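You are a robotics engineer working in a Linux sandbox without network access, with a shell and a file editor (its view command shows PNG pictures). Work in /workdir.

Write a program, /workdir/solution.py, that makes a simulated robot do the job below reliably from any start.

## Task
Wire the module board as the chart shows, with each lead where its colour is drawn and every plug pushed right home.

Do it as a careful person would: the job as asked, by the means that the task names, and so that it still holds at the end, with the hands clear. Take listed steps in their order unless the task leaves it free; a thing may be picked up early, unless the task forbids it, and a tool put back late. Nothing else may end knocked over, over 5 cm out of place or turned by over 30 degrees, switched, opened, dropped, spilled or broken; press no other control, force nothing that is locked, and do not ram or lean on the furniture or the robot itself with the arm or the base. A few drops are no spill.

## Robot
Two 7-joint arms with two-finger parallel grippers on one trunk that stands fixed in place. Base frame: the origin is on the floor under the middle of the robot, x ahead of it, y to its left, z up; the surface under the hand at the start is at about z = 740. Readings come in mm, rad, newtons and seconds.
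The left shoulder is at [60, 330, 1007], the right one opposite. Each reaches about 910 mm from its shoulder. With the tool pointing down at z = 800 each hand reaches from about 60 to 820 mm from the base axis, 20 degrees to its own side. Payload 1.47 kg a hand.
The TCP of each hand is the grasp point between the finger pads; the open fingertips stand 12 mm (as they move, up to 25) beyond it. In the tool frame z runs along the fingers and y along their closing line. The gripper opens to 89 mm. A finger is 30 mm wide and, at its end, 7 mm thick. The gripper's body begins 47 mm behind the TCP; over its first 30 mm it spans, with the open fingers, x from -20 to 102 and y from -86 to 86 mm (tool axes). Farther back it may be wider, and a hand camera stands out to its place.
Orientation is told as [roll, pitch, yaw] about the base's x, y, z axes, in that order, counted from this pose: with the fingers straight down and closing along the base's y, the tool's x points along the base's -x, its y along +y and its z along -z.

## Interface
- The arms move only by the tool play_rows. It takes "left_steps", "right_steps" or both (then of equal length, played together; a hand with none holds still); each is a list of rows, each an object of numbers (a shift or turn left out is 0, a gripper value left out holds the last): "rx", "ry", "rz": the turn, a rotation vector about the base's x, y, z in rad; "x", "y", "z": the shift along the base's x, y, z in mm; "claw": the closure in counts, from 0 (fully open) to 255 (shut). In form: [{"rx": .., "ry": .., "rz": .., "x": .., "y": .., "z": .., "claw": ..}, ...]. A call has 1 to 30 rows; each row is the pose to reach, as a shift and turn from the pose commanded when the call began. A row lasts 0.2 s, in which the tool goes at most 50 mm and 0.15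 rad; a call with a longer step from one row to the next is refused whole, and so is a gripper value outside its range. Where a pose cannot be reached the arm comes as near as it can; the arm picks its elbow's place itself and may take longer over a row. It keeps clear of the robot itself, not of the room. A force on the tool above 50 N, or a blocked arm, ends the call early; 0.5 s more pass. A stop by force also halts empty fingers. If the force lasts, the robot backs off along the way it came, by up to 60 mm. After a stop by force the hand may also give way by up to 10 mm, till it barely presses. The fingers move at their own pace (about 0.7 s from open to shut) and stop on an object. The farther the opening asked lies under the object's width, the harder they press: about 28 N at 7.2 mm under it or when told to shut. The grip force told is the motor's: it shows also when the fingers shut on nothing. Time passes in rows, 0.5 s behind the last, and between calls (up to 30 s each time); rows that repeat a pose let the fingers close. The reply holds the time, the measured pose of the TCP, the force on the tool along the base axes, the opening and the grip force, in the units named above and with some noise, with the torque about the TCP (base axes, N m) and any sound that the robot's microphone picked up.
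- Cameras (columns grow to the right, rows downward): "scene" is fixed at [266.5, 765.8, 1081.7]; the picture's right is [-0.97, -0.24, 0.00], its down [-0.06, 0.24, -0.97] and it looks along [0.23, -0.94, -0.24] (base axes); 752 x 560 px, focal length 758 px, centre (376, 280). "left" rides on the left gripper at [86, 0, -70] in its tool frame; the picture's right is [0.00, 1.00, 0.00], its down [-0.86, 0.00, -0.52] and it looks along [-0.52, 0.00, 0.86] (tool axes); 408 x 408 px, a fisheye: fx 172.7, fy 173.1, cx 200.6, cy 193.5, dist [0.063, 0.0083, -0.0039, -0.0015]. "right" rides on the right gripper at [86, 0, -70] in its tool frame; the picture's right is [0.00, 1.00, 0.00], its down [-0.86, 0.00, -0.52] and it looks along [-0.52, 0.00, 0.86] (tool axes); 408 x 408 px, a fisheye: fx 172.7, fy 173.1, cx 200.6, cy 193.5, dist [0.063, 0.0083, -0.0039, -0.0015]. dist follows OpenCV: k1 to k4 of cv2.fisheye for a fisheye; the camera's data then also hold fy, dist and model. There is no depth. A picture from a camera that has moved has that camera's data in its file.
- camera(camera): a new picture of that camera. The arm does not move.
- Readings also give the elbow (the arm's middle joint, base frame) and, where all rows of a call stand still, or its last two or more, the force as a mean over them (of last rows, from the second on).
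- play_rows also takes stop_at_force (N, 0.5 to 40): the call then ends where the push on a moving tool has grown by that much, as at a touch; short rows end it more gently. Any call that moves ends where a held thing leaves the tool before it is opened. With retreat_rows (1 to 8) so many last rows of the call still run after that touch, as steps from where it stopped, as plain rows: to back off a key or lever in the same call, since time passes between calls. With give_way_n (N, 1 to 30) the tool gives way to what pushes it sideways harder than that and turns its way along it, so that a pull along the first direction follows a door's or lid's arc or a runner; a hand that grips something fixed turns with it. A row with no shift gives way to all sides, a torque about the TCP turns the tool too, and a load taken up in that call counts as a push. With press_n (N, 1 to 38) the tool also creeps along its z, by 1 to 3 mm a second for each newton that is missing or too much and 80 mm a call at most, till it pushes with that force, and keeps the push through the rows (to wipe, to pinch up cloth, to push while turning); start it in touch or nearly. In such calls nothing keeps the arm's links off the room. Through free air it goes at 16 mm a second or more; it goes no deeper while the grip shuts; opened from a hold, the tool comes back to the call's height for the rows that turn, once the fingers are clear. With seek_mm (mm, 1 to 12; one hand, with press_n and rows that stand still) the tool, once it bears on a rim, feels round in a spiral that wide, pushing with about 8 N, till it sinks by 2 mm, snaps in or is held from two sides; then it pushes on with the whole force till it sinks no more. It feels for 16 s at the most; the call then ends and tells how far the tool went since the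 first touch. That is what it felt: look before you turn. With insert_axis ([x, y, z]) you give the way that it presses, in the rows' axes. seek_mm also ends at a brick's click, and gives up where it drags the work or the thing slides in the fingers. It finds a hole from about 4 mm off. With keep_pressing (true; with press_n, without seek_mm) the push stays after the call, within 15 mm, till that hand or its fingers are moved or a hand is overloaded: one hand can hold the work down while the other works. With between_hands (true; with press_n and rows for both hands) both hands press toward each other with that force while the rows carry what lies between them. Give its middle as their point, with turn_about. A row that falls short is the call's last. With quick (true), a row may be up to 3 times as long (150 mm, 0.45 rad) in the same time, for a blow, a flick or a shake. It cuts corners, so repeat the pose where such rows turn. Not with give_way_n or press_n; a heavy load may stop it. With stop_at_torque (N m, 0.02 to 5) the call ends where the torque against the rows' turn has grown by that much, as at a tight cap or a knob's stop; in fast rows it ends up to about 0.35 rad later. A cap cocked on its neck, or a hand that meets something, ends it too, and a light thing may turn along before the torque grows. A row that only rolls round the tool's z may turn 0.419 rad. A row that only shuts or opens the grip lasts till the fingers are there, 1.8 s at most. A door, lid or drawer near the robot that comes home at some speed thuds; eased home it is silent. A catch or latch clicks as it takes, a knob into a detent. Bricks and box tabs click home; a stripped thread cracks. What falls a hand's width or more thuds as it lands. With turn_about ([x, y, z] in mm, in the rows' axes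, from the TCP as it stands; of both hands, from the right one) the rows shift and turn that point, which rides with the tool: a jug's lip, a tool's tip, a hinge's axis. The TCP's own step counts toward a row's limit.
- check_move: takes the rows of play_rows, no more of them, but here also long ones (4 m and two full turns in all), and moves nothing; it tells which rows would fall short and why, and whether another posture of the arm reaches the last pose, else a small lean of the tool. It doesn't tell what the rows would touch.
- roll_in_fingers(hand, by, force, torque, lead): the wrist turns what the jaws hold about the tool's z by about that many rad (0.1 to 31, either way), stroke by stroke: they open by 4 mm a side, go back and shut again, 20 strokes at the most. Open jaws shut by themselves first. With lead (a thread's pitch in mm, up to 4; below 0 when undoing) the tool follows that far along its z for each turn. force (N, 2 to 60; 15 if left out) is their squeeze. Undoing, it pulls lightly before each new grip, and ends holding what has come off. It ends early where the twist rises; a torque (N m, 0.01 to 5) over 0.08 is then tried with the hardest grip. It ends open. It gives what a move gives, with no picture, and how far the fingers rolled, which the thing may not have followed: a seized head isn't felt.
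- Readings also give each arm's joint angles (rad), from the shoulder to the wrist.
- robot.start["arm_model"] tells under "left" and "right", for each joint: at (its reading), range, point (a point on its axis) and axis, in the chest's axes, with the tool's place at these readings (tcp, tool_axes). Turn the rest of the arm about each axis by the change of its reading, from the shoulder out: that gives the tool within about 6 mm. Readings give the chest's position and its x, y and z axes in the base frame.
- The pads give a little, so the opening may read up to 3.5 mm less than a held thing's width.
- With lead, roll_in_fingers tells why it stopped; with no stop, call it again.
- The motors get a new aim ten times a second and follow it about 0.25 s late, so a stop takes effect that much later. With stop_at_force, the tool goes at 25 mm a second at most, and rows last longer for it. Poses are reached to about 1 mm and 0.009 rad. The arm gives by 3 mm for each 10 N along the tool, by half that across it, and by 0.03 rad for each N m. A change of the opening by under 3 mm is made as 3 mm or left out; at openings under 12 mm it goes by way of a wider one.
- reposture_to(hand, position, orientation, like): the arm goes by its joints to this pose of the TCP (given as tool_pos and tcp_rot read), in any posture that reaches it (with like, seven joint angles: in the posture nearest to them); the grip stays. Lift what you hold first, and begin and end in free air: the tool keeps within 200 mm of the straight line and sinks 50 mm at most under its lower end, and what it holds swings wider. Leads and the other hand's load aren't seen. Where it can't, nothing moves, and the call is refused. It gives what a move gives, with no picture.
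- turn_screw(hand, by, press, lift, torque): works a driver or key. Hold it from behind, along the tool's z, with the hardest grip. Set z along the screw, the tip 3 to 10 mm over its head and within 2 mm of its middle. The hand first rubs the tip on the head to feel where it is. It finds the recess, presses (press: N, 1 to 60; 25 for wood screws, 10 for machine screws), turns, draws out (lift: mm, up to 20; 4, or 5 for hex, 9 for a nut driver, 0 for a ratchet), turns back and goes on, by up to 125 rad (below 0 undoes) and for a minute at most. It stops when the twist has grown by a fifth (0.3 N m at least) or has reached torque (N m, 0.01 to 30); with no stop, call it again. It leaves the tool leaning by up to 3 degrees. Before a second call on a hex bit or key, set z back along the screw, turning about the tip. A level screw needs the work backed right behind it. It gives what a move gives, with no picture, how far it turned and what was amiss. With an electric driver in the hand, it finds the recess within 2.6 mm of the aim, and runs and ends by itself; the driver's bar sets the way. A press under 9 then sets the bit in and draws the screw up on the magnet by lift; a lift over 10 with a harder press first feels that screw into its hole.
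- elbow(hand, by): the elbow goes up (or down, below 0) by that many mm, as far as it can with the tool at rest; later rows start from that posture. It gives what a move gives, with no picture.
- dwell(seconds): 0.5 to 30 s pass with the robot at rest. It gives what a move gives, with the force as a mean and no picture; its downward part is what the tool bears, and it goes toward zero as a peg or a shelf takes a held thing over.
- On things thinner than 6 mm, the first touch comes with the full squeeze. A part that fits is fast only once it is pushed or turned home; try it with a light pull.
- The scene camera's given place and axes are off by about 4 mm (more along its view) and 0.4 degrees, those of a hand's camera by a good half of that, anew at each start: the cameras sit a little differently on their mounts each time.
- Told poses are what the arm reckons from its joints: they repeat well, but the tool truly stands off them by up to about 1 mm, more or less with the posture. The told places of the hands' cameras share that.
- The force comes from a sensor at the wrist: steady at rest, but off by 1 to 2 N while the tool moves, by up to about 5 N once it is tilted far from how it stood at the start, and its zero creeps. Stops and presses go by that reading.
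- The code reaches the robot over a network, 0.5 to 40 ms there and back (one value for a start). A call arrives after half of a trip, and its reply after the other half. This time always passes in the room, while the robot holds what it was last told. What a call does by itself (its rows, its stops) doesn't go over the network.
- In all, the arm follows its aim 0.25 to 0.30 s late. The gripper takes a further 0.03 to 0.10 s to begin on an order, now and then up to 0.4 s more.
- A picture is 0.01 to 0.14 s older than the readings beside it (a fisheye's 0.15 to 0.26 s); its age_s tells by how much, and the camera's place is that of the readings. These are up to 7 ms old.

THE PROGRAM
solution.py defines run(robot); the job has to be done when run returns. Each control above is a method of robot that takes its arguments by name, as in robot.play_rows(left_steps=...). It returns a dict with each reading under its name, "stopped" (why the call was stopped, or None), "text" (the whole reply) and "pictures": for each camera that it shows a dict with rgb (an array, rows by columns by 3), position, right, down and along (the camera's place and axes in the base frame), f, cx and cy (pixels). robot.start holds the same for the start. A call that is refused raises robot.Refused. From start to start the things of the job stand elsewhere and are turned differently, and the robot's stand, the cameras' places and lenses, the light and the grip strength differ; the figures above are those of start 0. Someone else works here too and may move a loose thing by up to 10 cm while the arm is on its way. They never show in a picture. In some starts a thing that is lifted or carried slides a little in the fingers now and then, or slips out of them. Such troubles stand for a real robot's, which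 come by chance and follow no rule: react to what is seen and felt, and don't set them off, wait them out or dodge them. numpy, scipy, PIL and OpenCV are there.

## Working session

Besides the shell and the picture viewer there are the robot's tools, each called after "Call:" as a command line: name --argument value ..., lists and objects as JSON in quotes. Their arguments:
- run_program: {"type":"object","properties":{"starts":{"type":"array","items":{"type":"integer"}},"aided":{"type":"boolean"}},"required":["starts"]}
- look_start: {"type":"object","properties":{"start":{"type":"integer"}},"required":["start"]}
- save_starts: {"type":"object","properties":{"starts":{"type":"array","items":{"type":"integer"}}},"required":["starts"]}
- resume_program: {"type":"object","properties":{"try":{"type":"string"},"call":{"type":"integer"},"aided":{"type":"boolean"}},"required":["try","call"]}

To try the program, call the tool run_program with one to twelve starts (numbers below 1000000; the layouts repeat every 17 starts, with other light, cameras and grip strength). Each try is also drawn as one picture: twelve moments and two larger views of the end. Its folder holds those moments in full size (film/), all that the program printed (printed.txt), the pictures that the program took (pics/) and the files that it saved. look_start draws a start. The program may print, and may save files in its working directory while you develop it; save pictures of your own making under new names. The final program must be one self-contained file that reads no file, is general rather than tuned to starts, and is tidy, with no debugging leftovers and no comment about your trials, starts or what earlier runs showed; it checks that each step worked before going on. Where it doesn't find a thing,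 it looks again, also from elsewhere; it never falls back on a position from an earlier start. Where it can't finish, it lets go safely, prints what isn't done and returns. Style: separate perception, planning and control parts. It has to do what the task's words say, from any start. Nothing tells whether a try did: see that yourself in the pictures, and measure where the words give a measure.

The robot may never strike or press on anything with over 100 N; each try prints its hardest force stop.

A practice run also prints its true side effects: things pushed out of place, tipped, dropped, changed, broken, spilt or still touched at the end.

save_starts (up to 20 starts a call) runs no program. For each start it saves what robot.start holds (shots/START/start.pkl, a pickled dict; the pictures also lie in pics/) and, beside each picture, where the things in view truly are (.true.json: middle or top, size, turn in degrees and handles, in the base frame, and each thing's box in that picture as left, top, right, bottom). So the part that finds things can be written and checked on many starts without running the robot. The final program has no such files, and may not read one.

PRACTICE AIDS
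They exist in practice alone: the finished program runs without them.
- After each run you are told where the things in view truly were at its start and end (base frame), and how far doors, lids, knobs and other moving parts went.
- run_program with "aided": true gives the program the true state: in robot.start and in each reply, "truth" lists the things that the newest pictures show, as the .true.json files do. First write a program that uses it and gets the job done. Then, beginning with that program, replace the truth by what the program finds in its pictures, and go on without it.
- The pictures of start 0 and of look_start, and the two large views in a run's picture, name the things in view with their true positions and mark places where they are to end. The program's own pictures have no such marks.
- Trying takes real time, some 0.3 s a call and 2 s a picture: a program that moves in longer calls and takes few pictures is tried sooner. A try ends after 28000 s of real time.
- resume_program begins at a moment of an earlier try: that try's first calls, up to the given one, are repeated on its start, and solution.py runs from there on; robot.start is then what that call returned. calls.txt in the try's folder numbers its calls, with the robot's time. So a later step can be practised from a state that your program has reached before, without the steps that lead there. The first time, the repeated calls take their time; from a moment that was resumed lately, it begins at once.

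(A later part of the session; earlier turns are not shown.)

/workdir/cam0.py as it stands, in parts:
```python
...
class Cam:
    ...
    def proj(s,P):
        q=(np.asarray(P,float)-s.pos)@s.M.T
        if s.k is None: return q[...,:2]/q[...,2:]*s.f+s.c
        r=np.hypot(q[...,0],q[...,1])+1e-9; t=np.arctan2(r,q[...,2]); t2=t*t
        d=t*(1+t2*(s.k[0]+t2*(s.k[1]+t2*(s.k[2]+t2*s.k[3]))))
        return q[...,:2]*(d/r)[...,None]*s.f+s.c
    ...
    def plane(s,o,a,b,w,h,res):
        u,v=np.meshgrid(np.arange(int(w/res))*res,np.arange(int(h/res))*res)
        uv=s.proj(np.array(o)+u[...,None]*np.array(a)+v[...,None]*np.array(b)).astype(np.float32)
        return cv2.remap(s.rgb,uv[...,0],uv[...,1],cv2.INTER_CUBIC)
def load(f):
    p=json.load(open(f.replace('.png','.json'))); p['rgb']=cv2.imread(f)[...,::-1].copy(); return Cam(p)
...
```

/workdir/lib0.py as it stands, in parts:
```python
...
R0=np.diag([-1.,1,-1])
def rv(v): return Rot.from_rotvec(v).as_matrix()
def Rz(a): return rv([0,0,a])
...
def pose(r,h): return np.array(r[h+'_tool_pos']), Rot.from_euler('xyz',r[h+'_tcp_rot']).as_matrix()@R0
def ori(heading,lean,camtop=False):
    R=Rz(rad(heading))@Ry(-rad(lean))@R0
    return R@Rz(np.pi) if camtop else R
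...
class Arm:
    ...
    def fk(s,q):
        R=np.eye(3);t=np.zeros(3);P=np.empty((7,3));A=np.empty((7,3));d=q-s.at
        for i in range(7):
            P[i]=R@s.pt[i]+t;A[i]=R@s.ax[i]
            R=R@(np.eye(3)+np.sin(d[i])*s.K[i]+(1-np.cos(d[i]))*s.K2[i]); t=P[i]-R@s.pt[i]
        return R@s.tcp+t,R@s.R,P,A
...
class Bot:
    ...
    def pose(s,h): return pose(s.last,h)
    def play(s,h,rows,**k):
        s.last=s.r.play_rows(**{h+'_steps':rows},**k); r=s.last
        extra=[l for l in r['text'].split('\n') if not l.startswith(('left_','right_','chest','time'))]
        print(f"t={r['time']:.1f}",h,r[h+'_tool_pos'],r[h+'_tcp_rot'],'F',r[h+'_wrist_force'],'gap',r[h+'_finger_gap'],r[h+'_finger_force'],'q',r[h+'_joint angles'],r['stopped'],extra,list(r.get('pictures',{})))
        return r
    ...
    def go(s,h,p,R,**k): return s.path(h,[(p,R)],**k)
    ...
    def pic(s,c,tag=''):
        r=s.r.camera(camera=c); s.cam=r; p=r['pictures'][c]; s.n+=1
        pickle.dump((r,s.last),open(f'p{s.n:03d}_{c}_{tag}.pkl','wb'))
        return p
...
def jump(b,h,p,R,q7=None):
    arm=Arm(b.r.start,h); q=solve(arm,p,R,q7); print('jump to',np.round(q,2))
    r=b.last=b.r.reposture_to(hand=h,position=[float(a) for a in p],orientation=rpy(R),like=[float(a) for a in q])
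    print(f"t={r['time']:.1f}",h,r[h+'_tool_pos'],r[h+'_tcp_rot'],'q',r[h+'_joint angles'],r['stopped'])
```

View /workdir/v/a.png

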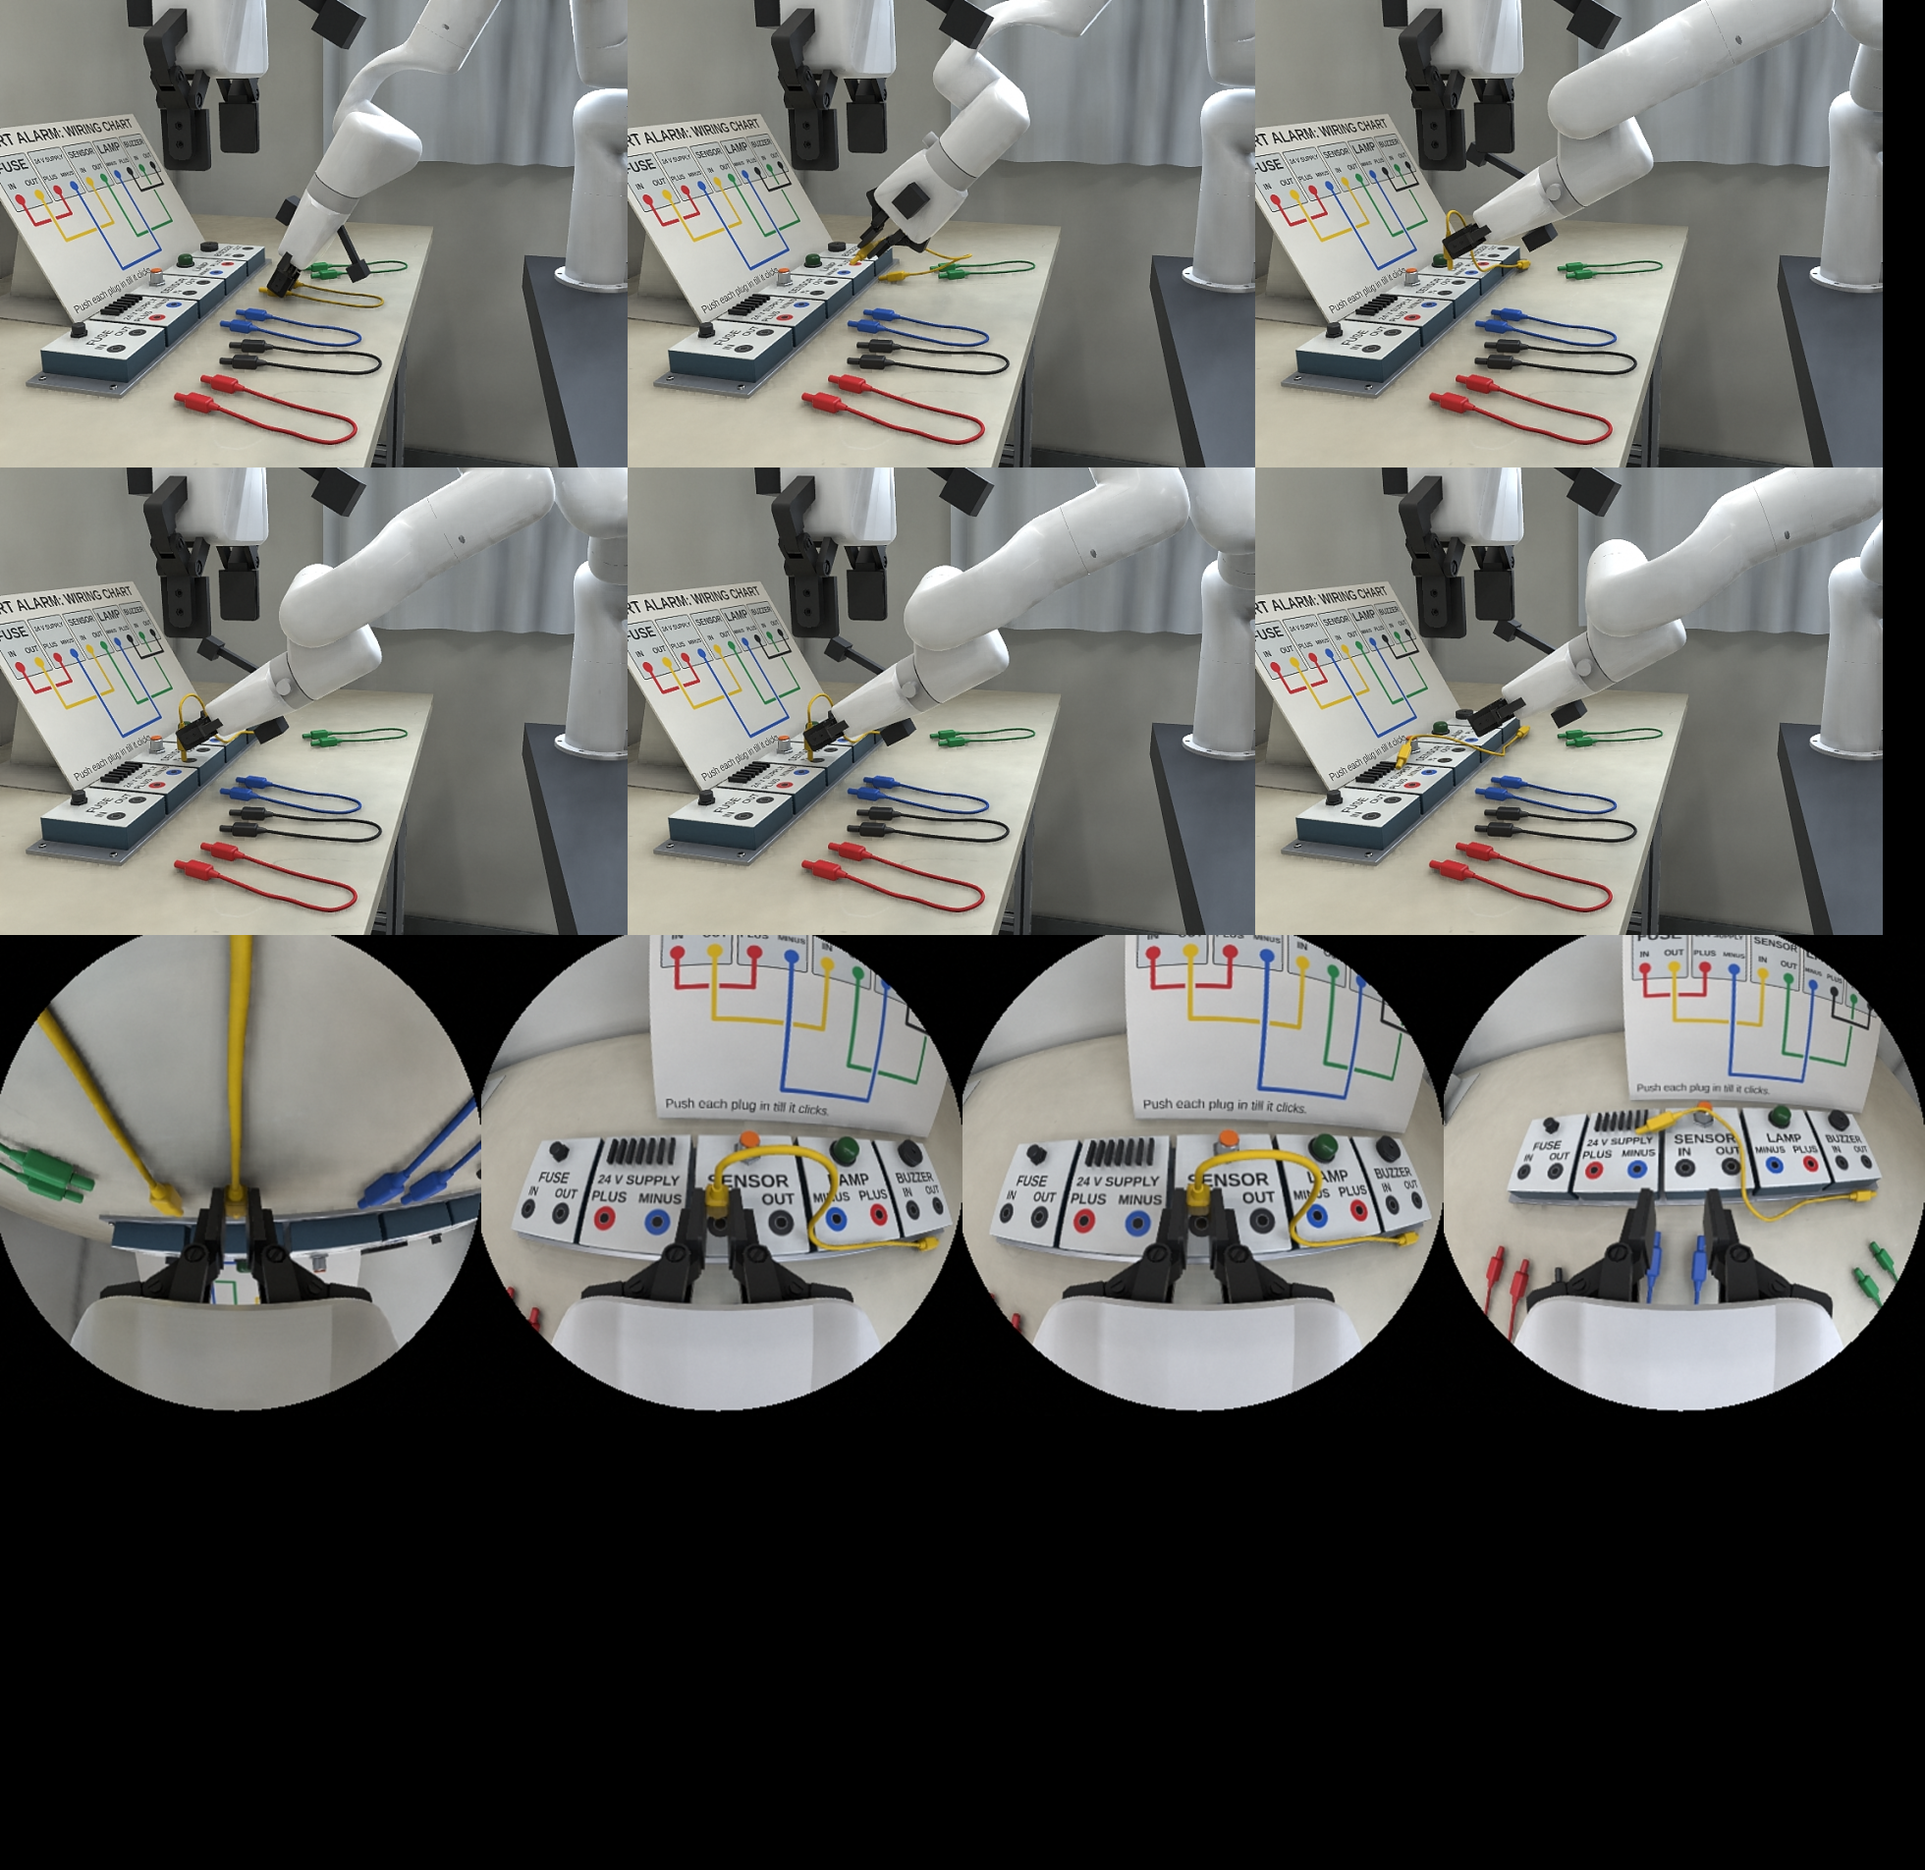

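```bash
cd /workdir; cat runs/006_start0/calls.txt | cut -c1-100 | sed -n 10,30p; cat > t.py <<'E'
from cam0 import *
from scipy.optimize import least_squares
import glob
fs=sorted(glob.glob('runs/006_start0/pics/*right.png'))[2:]+['runs/003_start0/pics/%s_right.png'%n for n in ('000','003','006','008')]+['runs/003_start0/pics/000_scene.png']
res=0.5
def ring(c,p,z):
    im=c.plane([p[0]-25,p[1]-25,z],[1,0,0],[0,1,0],50,50,res).astype(np.float32).min(2)
    yy,xx=np.mgrid[-28:29,-28:29]*res; r=np.hypot(xx,yy)
    T=np.clip((r-11)/1.5,-.5,.5).astype(np.float32); m=((r<14)&(r>6)).astype(np.float32)
    S=cv2.matchTemplate(im,T,cv2.TM_CCOEFF_NORMED,mask=m); S=np.nan_to_num(S)
    j,i=np.unravel_index(S.argmax(),S.shape)
    if min(i,j)==0 or max(i,j)==S.shape[0]-1: return None
    di=.5*(S[j,i-1]-S[j,i+1])/(S[j,i-1]-2*S[j,i]+S[j,i+1]); dj=.5*(S[j-1,i]-S[j+1,i])/(S[j-1,i]-2*S[j,i]+S[j+1,i])
    return np.array([p[0]-25+(i+di+28)*res,p[1]-25+(j+dj+28)*res]),S.max()
for f in fs:
    c=load(f); out=[]
    for i in range(10):
        r=ring(c,[657,177-50*i],776)
        if r and r[1]>.85: out.append(f'{i}:({r[0][0]:.1f},{r[0][1]+50*i:.1f})')
    print(f[-13:],c.pos,' '.join(out))
E
python3 t.py
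```

```text
10 13.6 s play_rows
11 13.6 s camera
12 16.7 s play_rows
13 16.8 s camera
14 17.7 s play_rows
15 18.4 s play_rows
16 19.4 s play_rows
17 19.4 s camera
18 19.4 s camera
19 36.5 s play_rows
20 36.6 s camera
21 36.6 s camera
22 38.4 s play_rows
23 39.6 s play_rows
24 39.6 s camera
25 39.7 s camera
26 40.8 s play_rows
27 40.8 s camera
018_right.png [617.7 -23.8 930.8] 0:(651.3,168.9) 1:(651.1,171.6) 2:(650.9,172.3) 3:(650.8,174.8) 5:(650.4,178.1) 6:(649.9,178.3) 7:(650.1,181.1) 8:(649.9,181.5) 9:(649.7,184.0)
022_right.png [616.9 -22.  929.6] 0:(651.3,168.8) 1:(651.1,171.5) 2:(650.9,172.2) 3:(650.7,174.8) 5:(650.4,178.1) 7:(649.9,181.1) 8:(649.7,181.5) 9:(649.5,184.0)
026_right.png [555.6 -18.5 959. ] 0:(650.6,167.5) 1:(650.5,170.4) 2:(650.2,171.3) 3:(650.0,174.1) 4:(649.8,174.9) 6:(649.5,178.2) 7:(649.3,180.6) 8:(649.0,181.2) 9:(648.8,183.6)
000_right.png [ 327.1 -208.6 1099.9] 0:(656.5,172.7) 1:(656.2,173.9) 2:(656.0,173.4) 5:(654.9,176.2) 6:(654.8,175.9) 7:(654.3,177.9) 8:(653.9,177.8) 9:(653.7,179.7)
003_right.png [ 514.6 -140.1  970.5] 0:(661.0,175.3) 1:(660.4,175.8) 2:(659.9,174.5) 3:(659.6,175.6) 4:(659.1,175.0) 5:(658.6,176.7) 6:(658.3,176.6) 7:(657.8,179.0) 8:(657.2,179.3) 9:(657.0,182.0)
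006_right.png [ 564.6 -139.9  911.1] 0:(656.6,173.6) 1:(656.1,174.5) 2:(655.9,173.2) 3:(655.6,174.3) 4:(655.2,173.6) 5:(655.0,175.3) 6:(654.7,175.1) 7:(654.5,177.5) 8:(654.2,178.0) 9:(653.8,180.6)
008_right.png [ 503.3 -158.6  870.9] 1:(654.1,176.7) 2:(653.5,174.8) 3:(652.9,175.6) 4:(652.4,174.7) 6:(651.1,176.1) 7:(650.4,178.6)
000_scene.png [ 266.5  765.8 1081.7] 
```

```bash
cd /workdir; cat > e4.py <<'E'
def run(robot):
    b=Bot(robot)
    def still(h): b.play(h,[{},{}])
    for h,sg in (('right',-1),('left',1)):
        o='left' if h=='right' else 'right'
        b.go(o,[380,-sg*420,1080],b.pose(o)[1])
        b.go(h,[480,sg*120,1000],R0,claw=255); still(h); b.pic(h)
        b.go(h,[600,sg*120,880],ori(0,10)); still(h); b.pic(h)
        jump(b,h,[520,sg*120,950],ori(-sg*20,55,True)); still(h); b.pic(h)
        b.go(h,[560,sg*50,900],ori(0,50,True)); still(h); b.pic(h)
        b.go(h,[600,sg*150,860],ori(0,60,True)); still(h); b.pic(h)
        b.go(h,[560,sg*150,880],ori(-sg*30,30,True)); still(h); b.pic(h)
        b.go(h,[500,sg*150,950],ori(-sg*10,20,True)); still(h); b.pic(h)
        b.go(h,[560,sg*150,900],ori(-sg*10,25)@Rz(sg*np.pi/2)); still(h); b.pic(h)
        b.go(h,[400,sg*300,1080],ori(0,20,True))
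E
cat lib0.py e4.py > solution.py
```

```text
(no output)
```

Call:
run_program --starts '[0,8,11]' --aided true

```text
start 0: the program ran to its end; ended at 59 s after 52 calls; force stops 0; side effects: none; picture: runs/007_start0/film.png
truly, at the start (base frame, mm): red lead middle [431.0, 213.0, 743.0]; red plug middle [535.0, 213.0, 747.0], turned -103.0 degrees; red plug middle [524.0, 168.0, 747.0], turned -103.0 degrees; yellow lead middle [456.0, -147.0, 743.0]; yellow plug middle [559.0, -138.0, 747.0], turned -98.0 degrees; yellow plug middle [553.0, -184.0, 747.0], turned -98.0 degrees; green lead middle [430.0, -316.0, 743.0]; green plug middle [500.0, -241.0, 747.0], turned -56.0 degrees; green plug middle [526.0, -279.0, 747.0], turned -56.0 degrees; black lead middle [425.0, 76.0, 743.0]; black plug middle [521.0, 112.0, 747.0], turned -83.0 degrees; black plug middle [527.0, 66.0, 747.0], turned -83.0 degrees; blue lead middle [463.0, -2.0, 743.0]; blue plug middle [565.0, 8.0, 747.0], turned -97.0 degrees; blue plug middle [559.0, -37.0, 747.0], turned -97.0 degrees
truly, at the end (base frame, mm): red lead middle [431.0, 213.0, 743.0]; red plug middle [535.0, 213.0, 747.0], turned -103.0 degrees; red plug middle [524.0, 168.0, 747.0], turned -103.0 degrees; yellow lead middle [456.0, -147.0, 743.0]; yellow plug middle [559.0, -138.0, 747.0], turned -98.0 degrees; yellow plug middle [553.0, -184.0, 747.0], turned -98.0 degrees; green lead middle [430.0, -316.0, 743.0]; green plug middle [500.0, -241.0, 747.0], turned -56.0 degrees; green plug middle [526.0, -279.0, 747.0], turned -56.0 degrees; black lead middle [425.0, 76.0, 743.0]; black plug middle [521.0, 112.0, 747.0], turned -83.0 degrees; black plug middle [527.0, 66.0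, 747.0], turned -83.0 degrees; blue lead middle [463.0, -2.0, 743.0]; blue plug middle [565.0, 8.0, 747.0], turned -97.0 degrees; blue plug middle [559.0, -37.0, 747.0], turned -97.0 degrees; spacer pillar middle [447.0, 475.0, 762.0], turned -90.0 degrees
1, -0.571, -0.485] None ["left joints allow a turn about the tool's z of: [2.793, -4.887]"] []
t=43.5 left [559.7, 50.7, 900.4] [0.005, 0.869, -3.133] F [1.2, 0.7, 0.2] gap 0.0 22.9 q [1.838, 0.675, -1.169, 2.351, 0.581, -0.115, 0.365] None ["left joints allow a turn about the tool's z of: [5.061, -3.316]"] []
t=44.4 left [559.7, 49.9, 900.4] [0.003, 0.871, -3.136] F [0.9, 0.6, -0.1] gap 0.0 22.4 q [1.838, 0.674, -1.168, 2.351, 0.581, -0.117, 0.363] None ["left joints allow a turn about the tool's z of: [5.061, -3.316]"] []
t=45.8 left [598.9, 148.8, 859.2] [0.007, 1.04, -3.14] F [0.3, 0.4, -0.4] gap 0.0 23.2 q [1.311, 0.691, -0.853, 2.468, 0.283, -0.665, 0.511] None ["left joints allow a turn about the tool's z of: [5.585, -4.538]"] []
t=46.7 left [599.9, 150.0, 860.1] [0.009, 1.04, -3.138] F [1.3, 0.6, -0.1] gap 0.0 22.2 q [1.309, 0.689, -0.855, 2.464, 0.281, -0.663, 0.511] None ["left joints allow a turn about the tool's z of: [5.585, -4.538]"] []
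t=48.8 left [559.7, 150.4, 879.9] [-0.006, 0.525, 2.615] F [-0.2, -0.8, -0.9] gap 0.0 22.6 q [-0.742, 0.222, 1.019, 2.412, -0.367, 0.112, 0.047] None ["left joints allow a turn about the tool's z of: [3.665, -3.665]"] []
t=49.7 left [560.0, 149.7, 880.3] [-0.004, 0.527, 2.616] F [0.2, -0.4, -0.9] gap 0.0 22.7 q [-0.738, 0.222, 1.018, 2.41, -0.368, 0.112, 0.049] None ["left joints allow a turn about the tool's z of: [3.665, -3.665]"] []
t=51.2 left [500.6, 150.1, 950.1] [0.002, 0.354, 2.969] F [0.7, 0.1, 0.0] gap 0.0 22.6 q [-1.749, 0.286, 2.187, 2.374, -0.536, 0.651, 0.628] None ["left joints allow a turn about the tool's z of: [4.014, -2.618]"] []
t=52.2 left [499.9, 150.5, 949.6] [0.0, 0.351, 2.967] F [0.3, -0.4, -0.1] gap 0.0 22.8 q [-1.747, 0.288, 2.185, 2.372, -0.536, 0.654, 0.625] None ["left joints allow a turn about the tool's z of: [4.014, -2.618]"] []
t=55.3 left [560.7, 149.4, 900.3] [0.431, -0.002, -1.749] F [0.6, -0.1, -0.1] gap 0.0 22.7 q [-1.836, -0.126, 2.199, 2.332, 0.052, 0.312, 1.735] None ["left joints allow a turn about the tool's z of: [4.887, -2.094]"] []
t=56.3 left [560.5, 149.5, 900.1] [0.431, -0.002, -1.749] F [0.5, -0.3, -0.2] gap 0.0 22.4 q [-1.836, -0.126, 2.197, 2.332, 0.054, 0.312, 1.735] None ["left joints allow a turn about the tool's z of: [4.887, -2.094]"] []
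t=59.0 left [399.6, 300.5, 1079.5] [0.004, 0.354, -3.135] F [0.2, 0.2, 0.1] gap 0.0 22.5 q [-2.009, 1.037, 2.536, 2.414, -0.754, 1.398, 0.759] None ["left joints allow a turn about the tool's z of: [4.189, -2.793]"] []

start 8: the program ran to its end; ended at 59 s after 52 calls; force stops 0; side effects: none; picture: runs/007_start8/film.png
truly, at the start (base frame, mm): red lead middle [447.0, 304.0, 743.0]; red plug middle [543.0, 341.0, 747.0], turned -82.0 degrees; red plug middle [549.0, 295.0, 747.0], turned -82.0 degrees; yellow lead middle [403.0, 31.0, 757.0]; yellow plug middle [504.0, 18.0, 747.0], turned -165.0 degrees; yellow plug middle [491.0, -13.0, 748.0], turned -28.0 degrees; green lead middle [435.0, -85.0, 743.0]; green plug middle [537.0, -92.0, 747.0], turned -105.0 degrees; green plug middle [525.0, -135.0, 747.0], turned -107.0 degrees; black lead middle [422.0, 234.0, 743.0]; black plug middle [523.0, 255.0, 747.0], turned -91.0 degrees; black plug middle [521.0, 209.0, 747.0], turned -91.0 degrees; blue lead middle [432.0, 98.0, 743.0]; blue plug middle [529.0, 133.0, 747.0], turned -83.0 degrees; blue plug middle [535.0, 87.0, 747.0], turned -83.0 degrees
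truly, at the end (base frame, mm): red lead middle [447.0, 304.0, 743.0]; red plug middle [543.0, 341.0, 747.0], turned -82.0 degrees; red plug middle [549.0, 295.0, 747.0], turned -82.0 degrees; yellow lead middle [403.0, 31.0, 757.0]; yellow plug middle [504.0, 18.0, 747.0], turned -165.0 degrees; yellow plug middle [491.0, -13.0, 748.0], turned -28.0 degrees; green lead middle [435.0, -85.0, 743.0]; green plug middle [537.0, -92.0, 747.0], turned -105.0 degrees; green plug middle [525.0, -135.0, 747.0], turned -107.0 degrees; black lead middle [422.0, 234.0, 743.0]; black plug middle [523.0, 255.0, 747.0], turned -91.0 degrees; black plug middle [521.0, 209.0, 747.0], turned -91.0 degrees; blue lead middle [432.0, 98.0, 743.0]; blue plug middle [529.0, 133.0, 747.0], turned -83.0 degrees; blue plug middle [535.0, 87.0, 747.0], turned -83.0 degrees
-0.84, 2.464, 0.307, -0.67, 0.489] None ["left joints allow a turn about the tool's z of: [5.585, -4.538]", 'hardest press of base, trunk or arm so far: 40 N', 'stops so far: 2'] []
t=46.3 left [599.7, 150.3, 860.1] [0.004, 1.046, -3.138] F [0.0, -0.2, 0.2] gap 0.0 19.5 q [1.302, 0.689, -0.84, 2.464, 0.307, -0.668, 0.489] None ["left joints allow a turn about the tool's z of: [5.585, -4.538]", 'hardest press of base, trunk or arm so far: 40 N', 'stops so far: 2'] []
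t=48.4 left [560.3, 150.4, 880.1] [-0.004, 0.525, 2.618] F [0.1, -0.2, 0.0] gap 0.0 18.7 q [-0.764, 0.232, 1.037, 2.407, -0.414, 0.119, 0.086] None ["left joints allow a turn about the tool's z of: [3.665, -3.665]", 'hardest press of base, trunk or arm so far: 40 N', 'stops so far: 2'] []
t=49.4 left [560.6, 150.1, 879.9] [-0.002, 0.525, 2.62] F [0.1, -0.5, 0.2] gap 0.0 19.3 q [-0.763, 0.234, 1.035, 2.405, -0.414, 0.119, 0.086] None ["left joints allow a turn about the tool's z of: [3.665, -3.665]", 'hardest press of base, trunk or arm so far: 40 N', 'stops so far: 2'] []
t=51.0 left [499.7, 149.8, 950.1] [0.0, 0.351, 2.962] F [-0.1, 0.2, -0.4] gap 0.0 19.1 q [-1.751, 0.284, 2.189, 2.372, -0.531, 0.653, 0.618] None ["left joints allow a turn about the tool's z of: [4.014, -2.618]", 'hardest press of base, trunk or arm so far: 40 N', 'stops so far: 2'] []
t=51.9 left [499.9, 149.8, 950.0] [-0.002, 0.349, 2.962] F [0.1, -0.2, 0.2] gap 0.0 19.3 q [-1.747, 0.283, 2.187, 2.368, -0.527, 0.656, 0.616] None ["left joints allow a turn about the tool's z of: [4.014, -2.618]", 'hardest press of base, trunk or arm so far: 40 N', 'stops so far: 2'] []
t=55.2 left [559.9, 150.9, 900.4] [0.436, 0.0, -1.745] F [-0.2, -0.5, 0.1] gap 0.0 19.8 q [-1.845, -0.117, 2.204, 2.34, 0.023, 0.304, 1.761] None ["left joints allow a turn about the tool's z of: [4.887, -2.094]", 'hardest press of base, trunk or arm so far: 40 N', 'stops so far: 2'] []
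t=56.2 left [559.6, 150.8, 900.2] [0.436, 0.002, -1.747] F [-0.3, -0.4, -0.1] gap 0.0 19.6 q [-1.843, -0.117, 2.204, 2.34, 0.019, 0.304, 1.759] None ["left joints allow a turn about the tool's z of: [4.887, -2.094]", 'hardest press of base, trunk or arm so far: 40 N', 'stops so far: 2'] []
t=59.0 left [400.2, 299.5, 1079.5] [0.011, 0.353, -3.131] F [-0.1, -0.1, -0.4] gap 0.0 19.4 q [-2.014, 1.031, 2.536, 2.412, -0.745, 1.391, 0.756] None ["left joints allow a turn about the tool's z of: [4.189, -2.793]", 'hardest press of base, trunk or arm so far: 40 N', 'stops so far: 2'] []

start 11: the program ran to its end; ended at 63 s after 52 calls; force stops 0; side effects: none; picture: runs/007_start11/film.png
truly, at the start (base frame, mm): red lead middle [533.0, 303.0, 743.0]; red plug middle [636.0, 294.0, 747.0], turned -108.0 degrees; red plug middle [622.0, 250.0, 747.0], turned -108.0 degrees; yellow lead middle [521.0, -61.0, 743.0]; yellow plug middle [625.0, -66.0, 747.0], turned -108.0 degrees; yellow plug middle [611.0, -111.0, 747.0], turned -105.0 degrees; green lead middle [471.0, -215.0, 743.0]; green plug middle [558.0, -160.0, 747.0], turned -71.0 degrees; green plug middle [573.0, -203.0, 747.0], turned -71.0 degrees; black lead middle [517.0, 140.0, 743.0]; black plug middle [618.0, 124.0, 747.0], turned -112.0 degrees; black plug middle [601.0, 81.0, 747.0], turned -112.0 degrees; blue lead middle [521.0, 4.0, 743.0]; blue plug middle [619.0, 33.0, 747.0], turned -85.0 degrees; blue plug middle [624.0, -12.0, 747.0], turned -90.0 degrees
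truly, at the end (base frame, mm): red lead middle [533.0, 303.0, 743.0]; red plug middle [636.0, 294.0, 747.0], turned -108.0 degrees; red plug middle [622.0, 250.0, 747.0], turned -108.0 degrees; yellow lead middle [521.0, -61.0, 743.0]; yellow plug middle [625.0, -66.0, 747.0], turned -108.0 degrees; yellow plug middle [611.0, -111.0, 747.0], turned -105.0 degrees; green lead middle [471.0, -215.0, 743.0]; green plug middle [558.0, -160.0, 747.0], turned -71.0 degrees; green plug middle [573.0, -203.0, 747.0], turned -71.0 degrees; black lead middle [517.0, 140.0, 743.0]; black plug middle [618.0, 124.0, 747.0], turned -112.0 degrees; black plug middle [601.0, 81.0, 747.0], turned -112.0 degrees; blue lead middle [521.0, 4.0, 743.0]; blue plug middle [619.0, 33.0, 747.0], turned -85.0 degrees; blue plug middle [624.0, -12.0, 747.0], turned -90.0 degrees; spacer pillar middle [497.0, 525.0, 762.0], turned -90.0 degrees
38, 0.684, -1.168, 2.349, 0.576, -0.119, 0.372] None ["left joints allow a turn about the tool's z of: [5.061, -3.316]", 'stops so far: 1'] []
t=47.2 left [560.0, 50.1, 899.9] [-0.005, 0.876, 3.14] F [0.9, 1.6, 2.7] gap 0.0 22.1 q [1.838, 0.682, -1.168, 2.351, 0.576, -0.12, 0.372] None ["left joints allow a turn about the tool's z of: [5.061, -3.316]", 'stops so far: 1'] []
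t=48.7 left [599.5, 149.3, 859.5] [0.007, 1.039, -3.142] F [0.6, 1.9, 3.5] gap 0.0 22.8 q [1.307, 0.689, -0.852, 2.464, 0.283, -0.663, 0.508] None ["left joints allow a turn about the tool's z of: [5.585, -4.538]", 'stops so far: 1'] []
t=49.7 left [599.5, 149.4, 859.6] [0.007, 1.039, -3.14] F [0.6, 1.9, 3.5] gap 0.0 23.0 q [1.307, 0.688, -0.852, 2.466, 0.283, -0.661, 0.508] None ["left joints allow a turn about the tool's z of: [5.585, -4.538]", 'stops so far: 1'] []
t=52.0 left [560.3, 149.9, 880.0] [-0.001, 0.527, 2.621] F [1.6, 1.2, 1.0] gap 0.0 22.8 q [-0.754, 0.229, 1.028, 2.409, -0.394, 0.113, 0.073] None ["left joints allow a turn about the tool's z of: [3.665, -3.665]", 'stops so far: 1'] []
t=53.0 left [560.5, 150.3, 879.8] [-0.001, 0.527, 2.621] F [1.7, 1.4, 0.9] gap 0.0 22.1 q [-0.752, 0.229, 1.026, 2.409, -0.396, 0.112, 0.075] None ["left joints allow a turn about the tool's z of: [3.665, -3.665]", 'stops so far: 1'] []
t=54.5 left [500.0, 150.3, 950.3] [0.0, 0.352, 2.963] F [1.0, 0.9, 0.6] gap 0.0 23.3 q [-1.758, 0.286, 2.194, 2.374, -0.531, 0.651, 0.618] None ["left joints allow a turn about the tool's z of: [4.014, -2.618]", 'stops so far: 1'] []
t=55.5 left [500.1, 150.3, 950.2] [0.0, 0.349, 2.962] F [1.0, 1.1, 0.6] gap 0.0 22.7 q [-1.754, 0.284, 2.19, 2.372, -0.527, 0.654, 0.616] None ["left joints allow a turn about the tool's z of: [4.014, -2.618]", 'stops so far: 1'] []
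t=58.9 left [560.4, 149.6, 900.7] [0.435, -0.002, -1.742] F [1.2, 1.1, 1.1] gap 0.0 22.5 q [-1.81, -0.127, 2.173, 2.334, 0.051, 0.309, 1.747] None ["left joints allow a turn about the tool's z of: [4.887, -2.094]", 'stops so far: 1'] []
t=59.9 left [560.0, 149.5, 900.5] [0.433, -0.002, -1.742] F [1.2, 1.2, 0.9] gap 0.0 22.2 q [-1.81, -0.127, 2.173, 2.335, 0.047, 0.311, 1.747] None ["left joints allow a turn about the tool's z of: [4.887, -2.094]", 'stops so far: 1'] []
t=62.6 left [399.9, 300.9, 1079.2] [0.005, 0.354, -3.138] F [0.7, 1.0, 0.6] gap 0.0 22.9 q [-2.007, 1.04, 2.532, 2.414, -0.756, 1.4, 0.756] None ["left joints allow a turn about the tool's z of: [4.189, -2.793]", 'stops so far: 1'] []
```

```bash
cd /workdir; ls runs
```

```text
002_start0
003_start0
004_start0
005_start0
006_start0
007_start0
007_start11
007_start8
```

```bash
cd /workdir; for s in 8 11; do grep -n -m2 -B2 "stops so far" runs/007_start$s/printed.txt | cut -c1-420; echo; done; grep -n "stops so far: 2" runs/007_start8/printed.txt | head -1 | cut -c1-400
```

```text
17-t=25.4 right [560.2, -150.1, 899.9] [-0.434, 0.0, 1.747] F [0.0, -0.2, 0.5] gap 0.0 22.7 q [-1.833, -0.122, 2.194, 2.337, 0.038, 0.307, 1.749] None ["right joints allow a turn about the tool's z of: [2.094, -4.887]"] []
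18-t=26.4 right [560.3, -150.4, 899.8] [-0.434, 0.0, 1.747] F [0.5, -0.1, 0.2] gap 0.0 22.9 q [-1.833, -0.122, 2.194, 2.337, 0.04, 0.307, 1.745] None ["right joints allow a turn about the tool's z of: [2.094, -4.887]"] []
19:t=29.0 right [496.5, -209.0, 970.8] [-0.333, 0.217, 2.269] F [0.5, 0.0, 0.1] gap 0.0 22.5 q [-1.976, 0.443, 2.306, 2.445, -0.635, 0.693, 1.587] stopped in row 6 (right hand): the arm was blocked (forearm on something outside); the commanded pose is now the measured one ["right joints allow a turn about the tool's z of: [1.745, -5.061]", 'the right forearm leant on something, up to 40 N', 'hardest press of base, tr
20:t=30.7 right [492.5, -213.8, 974.3] [-0.328, 0.22, 2.273] F [0.3, 0.3, 0.4] gap 0.0 22.8 q [-2.079, 0.435, 2.396, 2.459, -0.581, 0.689, 1.538] stopped in row 2 (right hand): the arm was blocked (forearm on something outside); the commanded pose is now the measured one ["right joints allow a turn about the tool's z of: [1.745, -5.061]", 'the right forearm leant on something, up to 41 N', 'hardest press of base, tru

18-t=27.1 right [559.4, -150.4, 900.0] [-0.429, 0.0, 1.749] F [-0.8, -0.6, -0.1] gap 0.0 21.9 q [-1.815, -0.124, 2.176, 2.335, 0.049, 0.316, 1.737] None ["right joints allow a turn about the tool's z of: [2.094, -4.887]"] []
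19-t=29.9 right [400.8, -300.4, 1080.0] [-0.011, 0.356, 3.135] F [-0.4, -0.7, 0.2] gap 0.0 22.5 q [-2.009, 1.038, 2.532, 2.412, -0.752, 1.395, 0.754] None ["right joints allow a turn about the tool's z of: [2.793, -4.189]"] []
20:t=31.8 right [393.9, -338.3, 1080.3] [-0.007, 0.354, 3.136] F [-0.4, -0.6, 0.0] gap 0.0 23.0 q [-2.121, 1.086, 2.534, 2.426, -0.738, 1.405, 0.642] stopped in row 4 (right hand): the arm was blocked; the commanded pose is now the measured one ["right joints allow a turn about the tool's z of: [2.967, -4.189]", 'the right forearm leant on something, up to 26 N', 'stops so far: 1', 'stopped in row 4 (right hand): the
21:t=35.4 left [479.7, 120.8, 999.7] [-0.001, 0.0, 0.004] F [0.1, -0.2, -0.2] gap 0.0 22.9 q [1.587, -0.047, -1.107, 1.97, -0.044, 1.194, -2.641] None ["left joints allow a turn about the tool's z of: [1.047, -5.585]", 'stops so far: 1'] []

20:t=30.7 right [492.5, -213.8, 974.3] [-0.328, 0.22, 2.273] F [0.3, 0.3, 0.4] gap 0.0 22.8 q [-2.079, 0.435, 2.396, 2.459, -0.581, 0.689, 1.538] stopped in row 2 (right hand): the arm was blocked (forearm on something outside); the commanded pose is now the measured one ["right joints allow a turn about the tool's z of: [1.745, -5.061]", 'the right forearm leant on something, up to 41 N', 'hardes
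```

View /workdir/runs/007_start8/film.png

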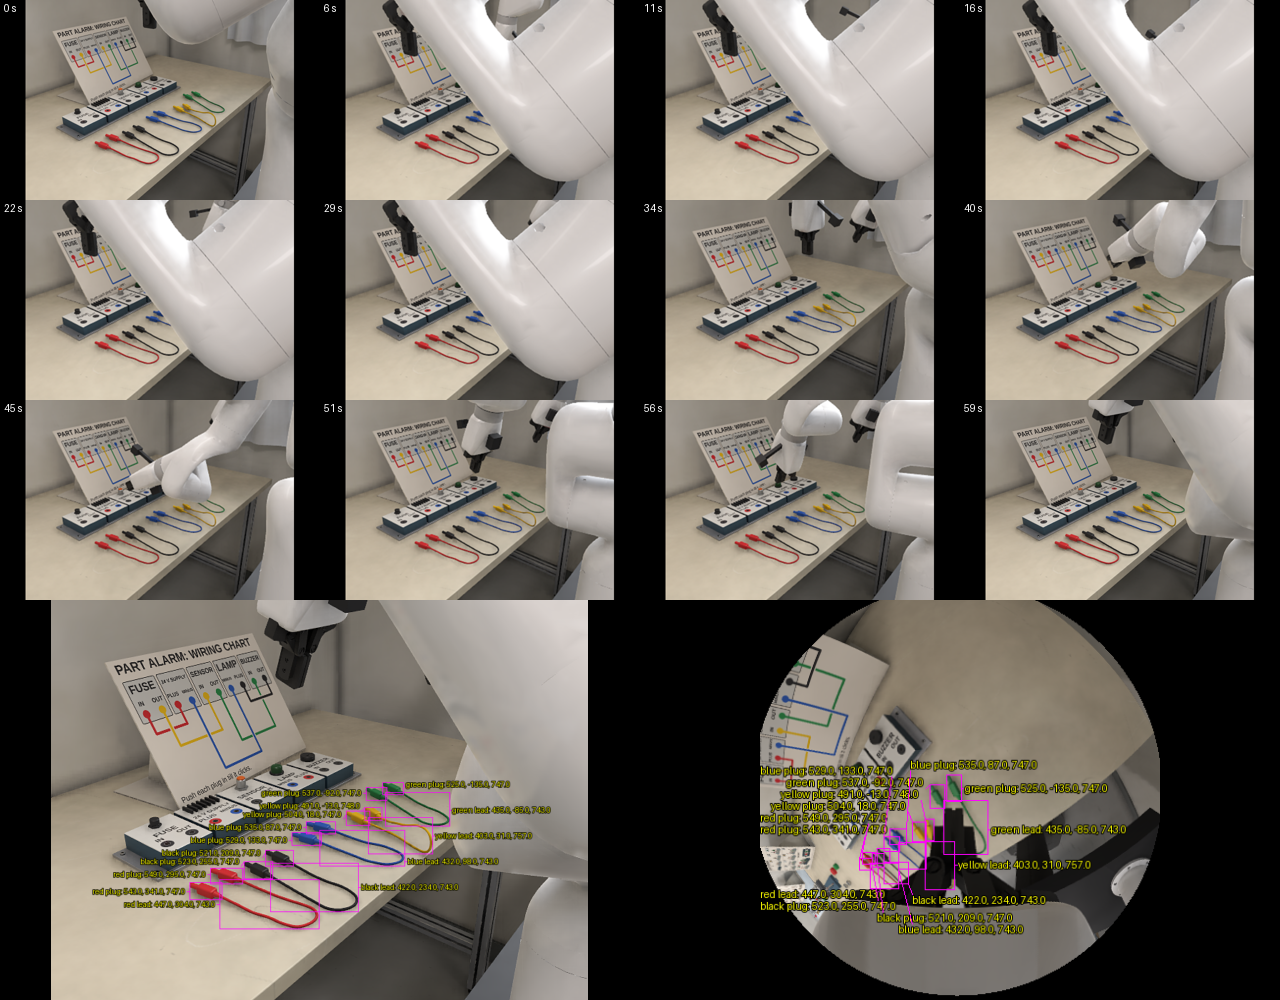

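```bash
cd /workdir; cat > ba0.py <<'E'
from cam0 import *
from lib0 import rv,Rz
from scipy.optimize import least_squares
import glob
def rings(c,z=775):
    res=1.0;o=np.array([540,-420,z])
    im=c.plane(o,[1,0,0],[0,1,0],280,900,res).astype(np.float32).min(2)
    yy,xx=np.mgrid[-15:16,-15:16]*res; r=np.hypot(xx,yy)
    T=np.clip((r-11)/2,-.5,.5).astype(np.float32); m=((r<15)&(r>6)).astype(np.float32)
    S=np.nan_to_num(cv2.matchTemplate(im,T,cv2.TM_CCOEFF_NORMED,mask=m)); S[np.abs(S)>1.01]=0
    pk=(S==cv2.dilate(S,np.ones((21,21))))&(S>.88); pk[[0,-1]]=0; pk[:,[0,-1]]=0
    out=[]
    for j,i in zip(*np.nonzero(pk)):
        if im[j:j+31,i:i+31].std()<15: continue
        di=.5*(S[j,i-1]-S[j,i+1])/(S[j,i-1]-2*S[j,i]+S[j,i+1]); dj=.5*(S[j-1,i]-S[j+1,i])/(S[j-1,i]-2*S[j,i]+S[j+1,i])
        out.append(o+[(i+di+15)*res,(j+dj+15)*res,0])
    return np.array(out).reshape(-1,3)
def socks(x,a=24.,m=98.):
    u=np.array([(2-i//2)*m+(a if i%2==0 else -a) for i in range(10)])
    return x[:3]+u[:,None]*Rz(x[3])[:,1]
for s in (0,8,11):
    fs=[f for f in sorted(glob.glob(f'runs/007_start{s}/pics/*t.png')) if '000_' not in f]
    cs=[load(f) for f in fs]; D=[rings(c) for c in cs]; allp=np.vstack(D)
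    best=None
    for p in allp[::3]:
      for i in range(10):
        for yaw in np.radians(np.arange(-12,13,1.)):
            S=socks(np.r_[0,0,0,yaw]); x=np.r_[p-S[i],yaw]; d=np.linalg.norm(allp[:,None]-socks(x)[None],axis=2).min(1)
            sc=np.sum(np.maximum(0,1-d/10))
            if best is None or sc>best[0]: best=(sc,x)
    x0=best[1]; obs=[]
    for f,c,d in zip(fs,cs,D):
        if not len(d): continue
        dd=np.linalg.norm(d[:,None]-socks(x0)[None],axis=2); k=dd.min(1)<14
        uv=c.proj(d[k]); ok=np.linalg.norm(uv-c.c,axis=1)<170
        obs.append((c,int('left' in f),dd.argmin(1)[k][ok],uv[ok]))
    for mode in (0,1,2):
        def res(x,parts=False):
            S=socks(x,x[4],x[5]);R=[]
            for c,h,idx,uv in obs:
                e=x[6+11*h:17+11*h]
                c2=Cam(dict(position=c.pos+e[:3]@c.M,right=0,down=0,along=0,f=1,cx=0,cy=0)); c2.M=rv(e[3:6]/1000)@c.M; c2.k=c.k+np.array([e[9]/1000,0,0,0])*(mode>1); c2.f=c.f*(1+np.array([e[6],e[6]+e[10]*(mode>1)])/1000*(mode>0)); c2.c=c.c+e[7:9]*(mode>1)
                R.append((c2.proj(S[idx])-uv).ravel())
            if parts: return R
            return np.r_[np.concatenate(R),x[6:]/np.tile([3,3,3,10,10,10,20,3,3,20,10],2)*.2]
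        r=least_squares(res,np.r_[x0,24,98,np.zeros(22)],loss='soft_l1',f_scale=.3)
        np.set_printoptions(precision=2,suppress=True,linewidth=200)
        print(s,mode,r.x[:6],'rms',np.sqrt(np.mean(r.fun[:-22]**2)).round(3),len(r.fun)//2); print('    R',r.x[6:17],'L',r.x[17:])
    print('   ',[round(float(np.sqrt(np.mean(a**2))),2) for a in res(r.x,True)], r.x[3])
E
python3 ba0.py; cat > t.py <<'E'
from lib0 import *
st=pickle.load(open('shots/0/start.pkl','rb')); a=Arm(st,'right')
for q in ([-1.976, 0.443, 2.306, 2.445, -0.635, 0.693, 1.587],[-2.121, 1.086, 2.534, 2.426, -0.738, 1.405, 0.642]): print(a.fk(np.array(q))[2][2:5].round())
for s in range(17):
    st=pickle.load(open(f'shots/{s}/start.pkl','rb')); print(s,st['right_elbow'],st['left_elbow'],end=' | ')
E
python3 t.py
```

```text
0 0 [650.94 -49.76 777.13   0.    23.93  97.66] rms 0.213 146
    R [ 1.14 -2.69 -2.22  1.9   3.03  6.32 -0.   -0.   -0.    0.    0.  ] L [ 0.46  1.92 -0.39  1.5   0.45  2.22  0.    0.    0.    0.    0.  ]
0 1 [650.96 -49.76 777.08   0.    23.93  97.65] rms 0.212 146
    R [ 1.14 -2.7  -2.24  1.88  3.04  6.31  0.28  0.    0.   -0.   -0.  ] L [ 0.49  1.96 -1.15  1.31  0.56  2.17  2.49  0.    0.    0.    0.  ]
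0 2 [651.11 -49.76 776.86   0.    23.92  97.62] rms 0.184 146
    R [ 0.65 -2.96 -2.53  0.94 10.9   6.18  4.03 -1.67 -0.31 -4.11 -0.63] L [-0.06  1.51 -0.75 -2.5  12.86  2.5   2.92 -2.47 -0.86 -0.97 -3.11]
    [0.1, 0.16, 0.11, 0.19, 0.18, 0.14, 0.17, 0.11, 0.25, 0.27, 0.18, 0.24, 0.17, 0.14, 0.2, 0.25] 0.0037066137874796883
8 0 [650.5   99.55 776.16   0.    23.92  97.73] rms 0.329 143
    R [ 2.64  0.09  1.57  4.16 -1.46  6.77  0.    0.   -0.    0.    0.  ] L [ 1.61  1.61  2.99  4.75 -3.85  3.    0.    0.    0.    0.    0.  ]
8 1 [650.49  99.55 776.2    0.    23.93  97.73] rms 0.327 143
    R [ 2.64  0.1   1.51  4.14 -1.47  6.74  0.06  0.   -0.    0.   -0.  ] L [ 1.6   1.62  3.87  4.74 -3.91  2.99 -3.13  0.    0.    0.    0.  ]
8 2 [650.64  99.51 775.94   0.    23.92  97.7 ] rms 0.304 143
    R [ 1.85 -0.14  0.68  2.76 12.54  6.29  4.26 -2.96 -0.38 -2.72  2.67] L [ 1.35  1.5   4.27  5.35  2.06  2.56 -2.19 -1.17  0.06 -0.88 -3.12]
    [0.15, 0.32, 0.25, 0.22, 0.42, 0.12, 0.55, 0.98, 0.1, 0.16, 0.13, 0.26, 0.22, 0.14, 0.16, 0.3] 0.002032350569070793
11 0 [701.75  -0.51 775.77   0.    24.01  98.1 ] rms 0.221 144
    R [-1.12  0.36 -5.09  4.11  2.63 -3.99  0.    0.    0.   -0.    0.  ] L [ 1.56  1.6  -2.35 -1.   -0.83  0.84  0.    0.    0.    0.    0.  ]
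11 1 [701.71  -0.5  775.81   0.    24.01  98.1 ] rms 0.219 144
    R [-1.1   0.25 -3.69  4.5   2.77 -3.92 -4.43  0.   -0.    0.   -0.  ] L [ 1.54  1.6  -2.64 -0.93 -0.86  0.76  0.79  0.    0.    0.    0.  ]
11 2 [701.61  -0.54 775.9    0.    24.03  98.14] rms 0.192 144
    R [-1.38  0.09 -4.91 -1.47  7.5  -4.54  0.5  -1.   -1.03 -5.42  4.63] L [ 1.38  1.75 -2.27 -0.84  1.18  0.26 -1.28 -0.43  0.07  2.45 -1.34]
    [0.27, 0.12, 0.26, 0.36, 0.18, 0.15, 0.14, 0.33, 0.1, 0.08, 0.08, 0.18, 0.08, 0.06, 0.14, 0.15] 0.0037657896956378323
[[  11. -445. 1272.]
 [  59. -431. 1287.]
 [ 352. -274. 1175.]]
[[ -76. -551. 1144.]
 [ -39. -549. 1182.]
 [ 251. -385. 1291.]]
0 [72.9, -467.1, 1271.1] [82.8, 315.0, 1303.0] | 1 [92.0, -309.0, 1302.0] [58.0, 549.0, 1209.0] | 2 [91.9, -308.9, 1302.0] [27.9, 424.1, 1288.0] | 3 [113.1, -295.9, 1298.1] [97.1, 465.0, 1269.9] | 4 [80.0, -320.1, 1304.1] [53.1, 465.0, 1272.1] | 5 [60.7, -483.0, 1262.2] [50.1, 384.9, 1299.0] | 6 [68.1, -318.8, 1304.0] [16.0, 182.0, 1261.9] | 7 [53.0, -334.0, 1305.0] [42.9, 360.0, 1303.1] | 8 [101.7, -302.0, 1300.0] [71.1, 532.2, 1225.0] | 9 [68.0, -476.9, 1266.1] [75.8, 377.1, 1300.1] | 10 [63.9, -483.1, 1262.0] [98.9, 303.9, 1301.0] | 11 [21.1, -445.0, 1278.8] [73.0, 442.1, 1282.9] | 12 [94.0, -388.8, 1296.9] [60.0, 346.1, 1304.1] | 13 [42.9, -368.9, 1302.0] [80.9, 465.0, 1270.9] | 14 [49.9, -238.1, 1290.1] [91.1, 309.9, 1301.9] | 15 [42.0, -509.3, 1244.1] [54.1, 328.0, 1305.0] | 16 [43.0, -392.7, 1296.7] [16.0, 379.8, 1297.2] | 
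```

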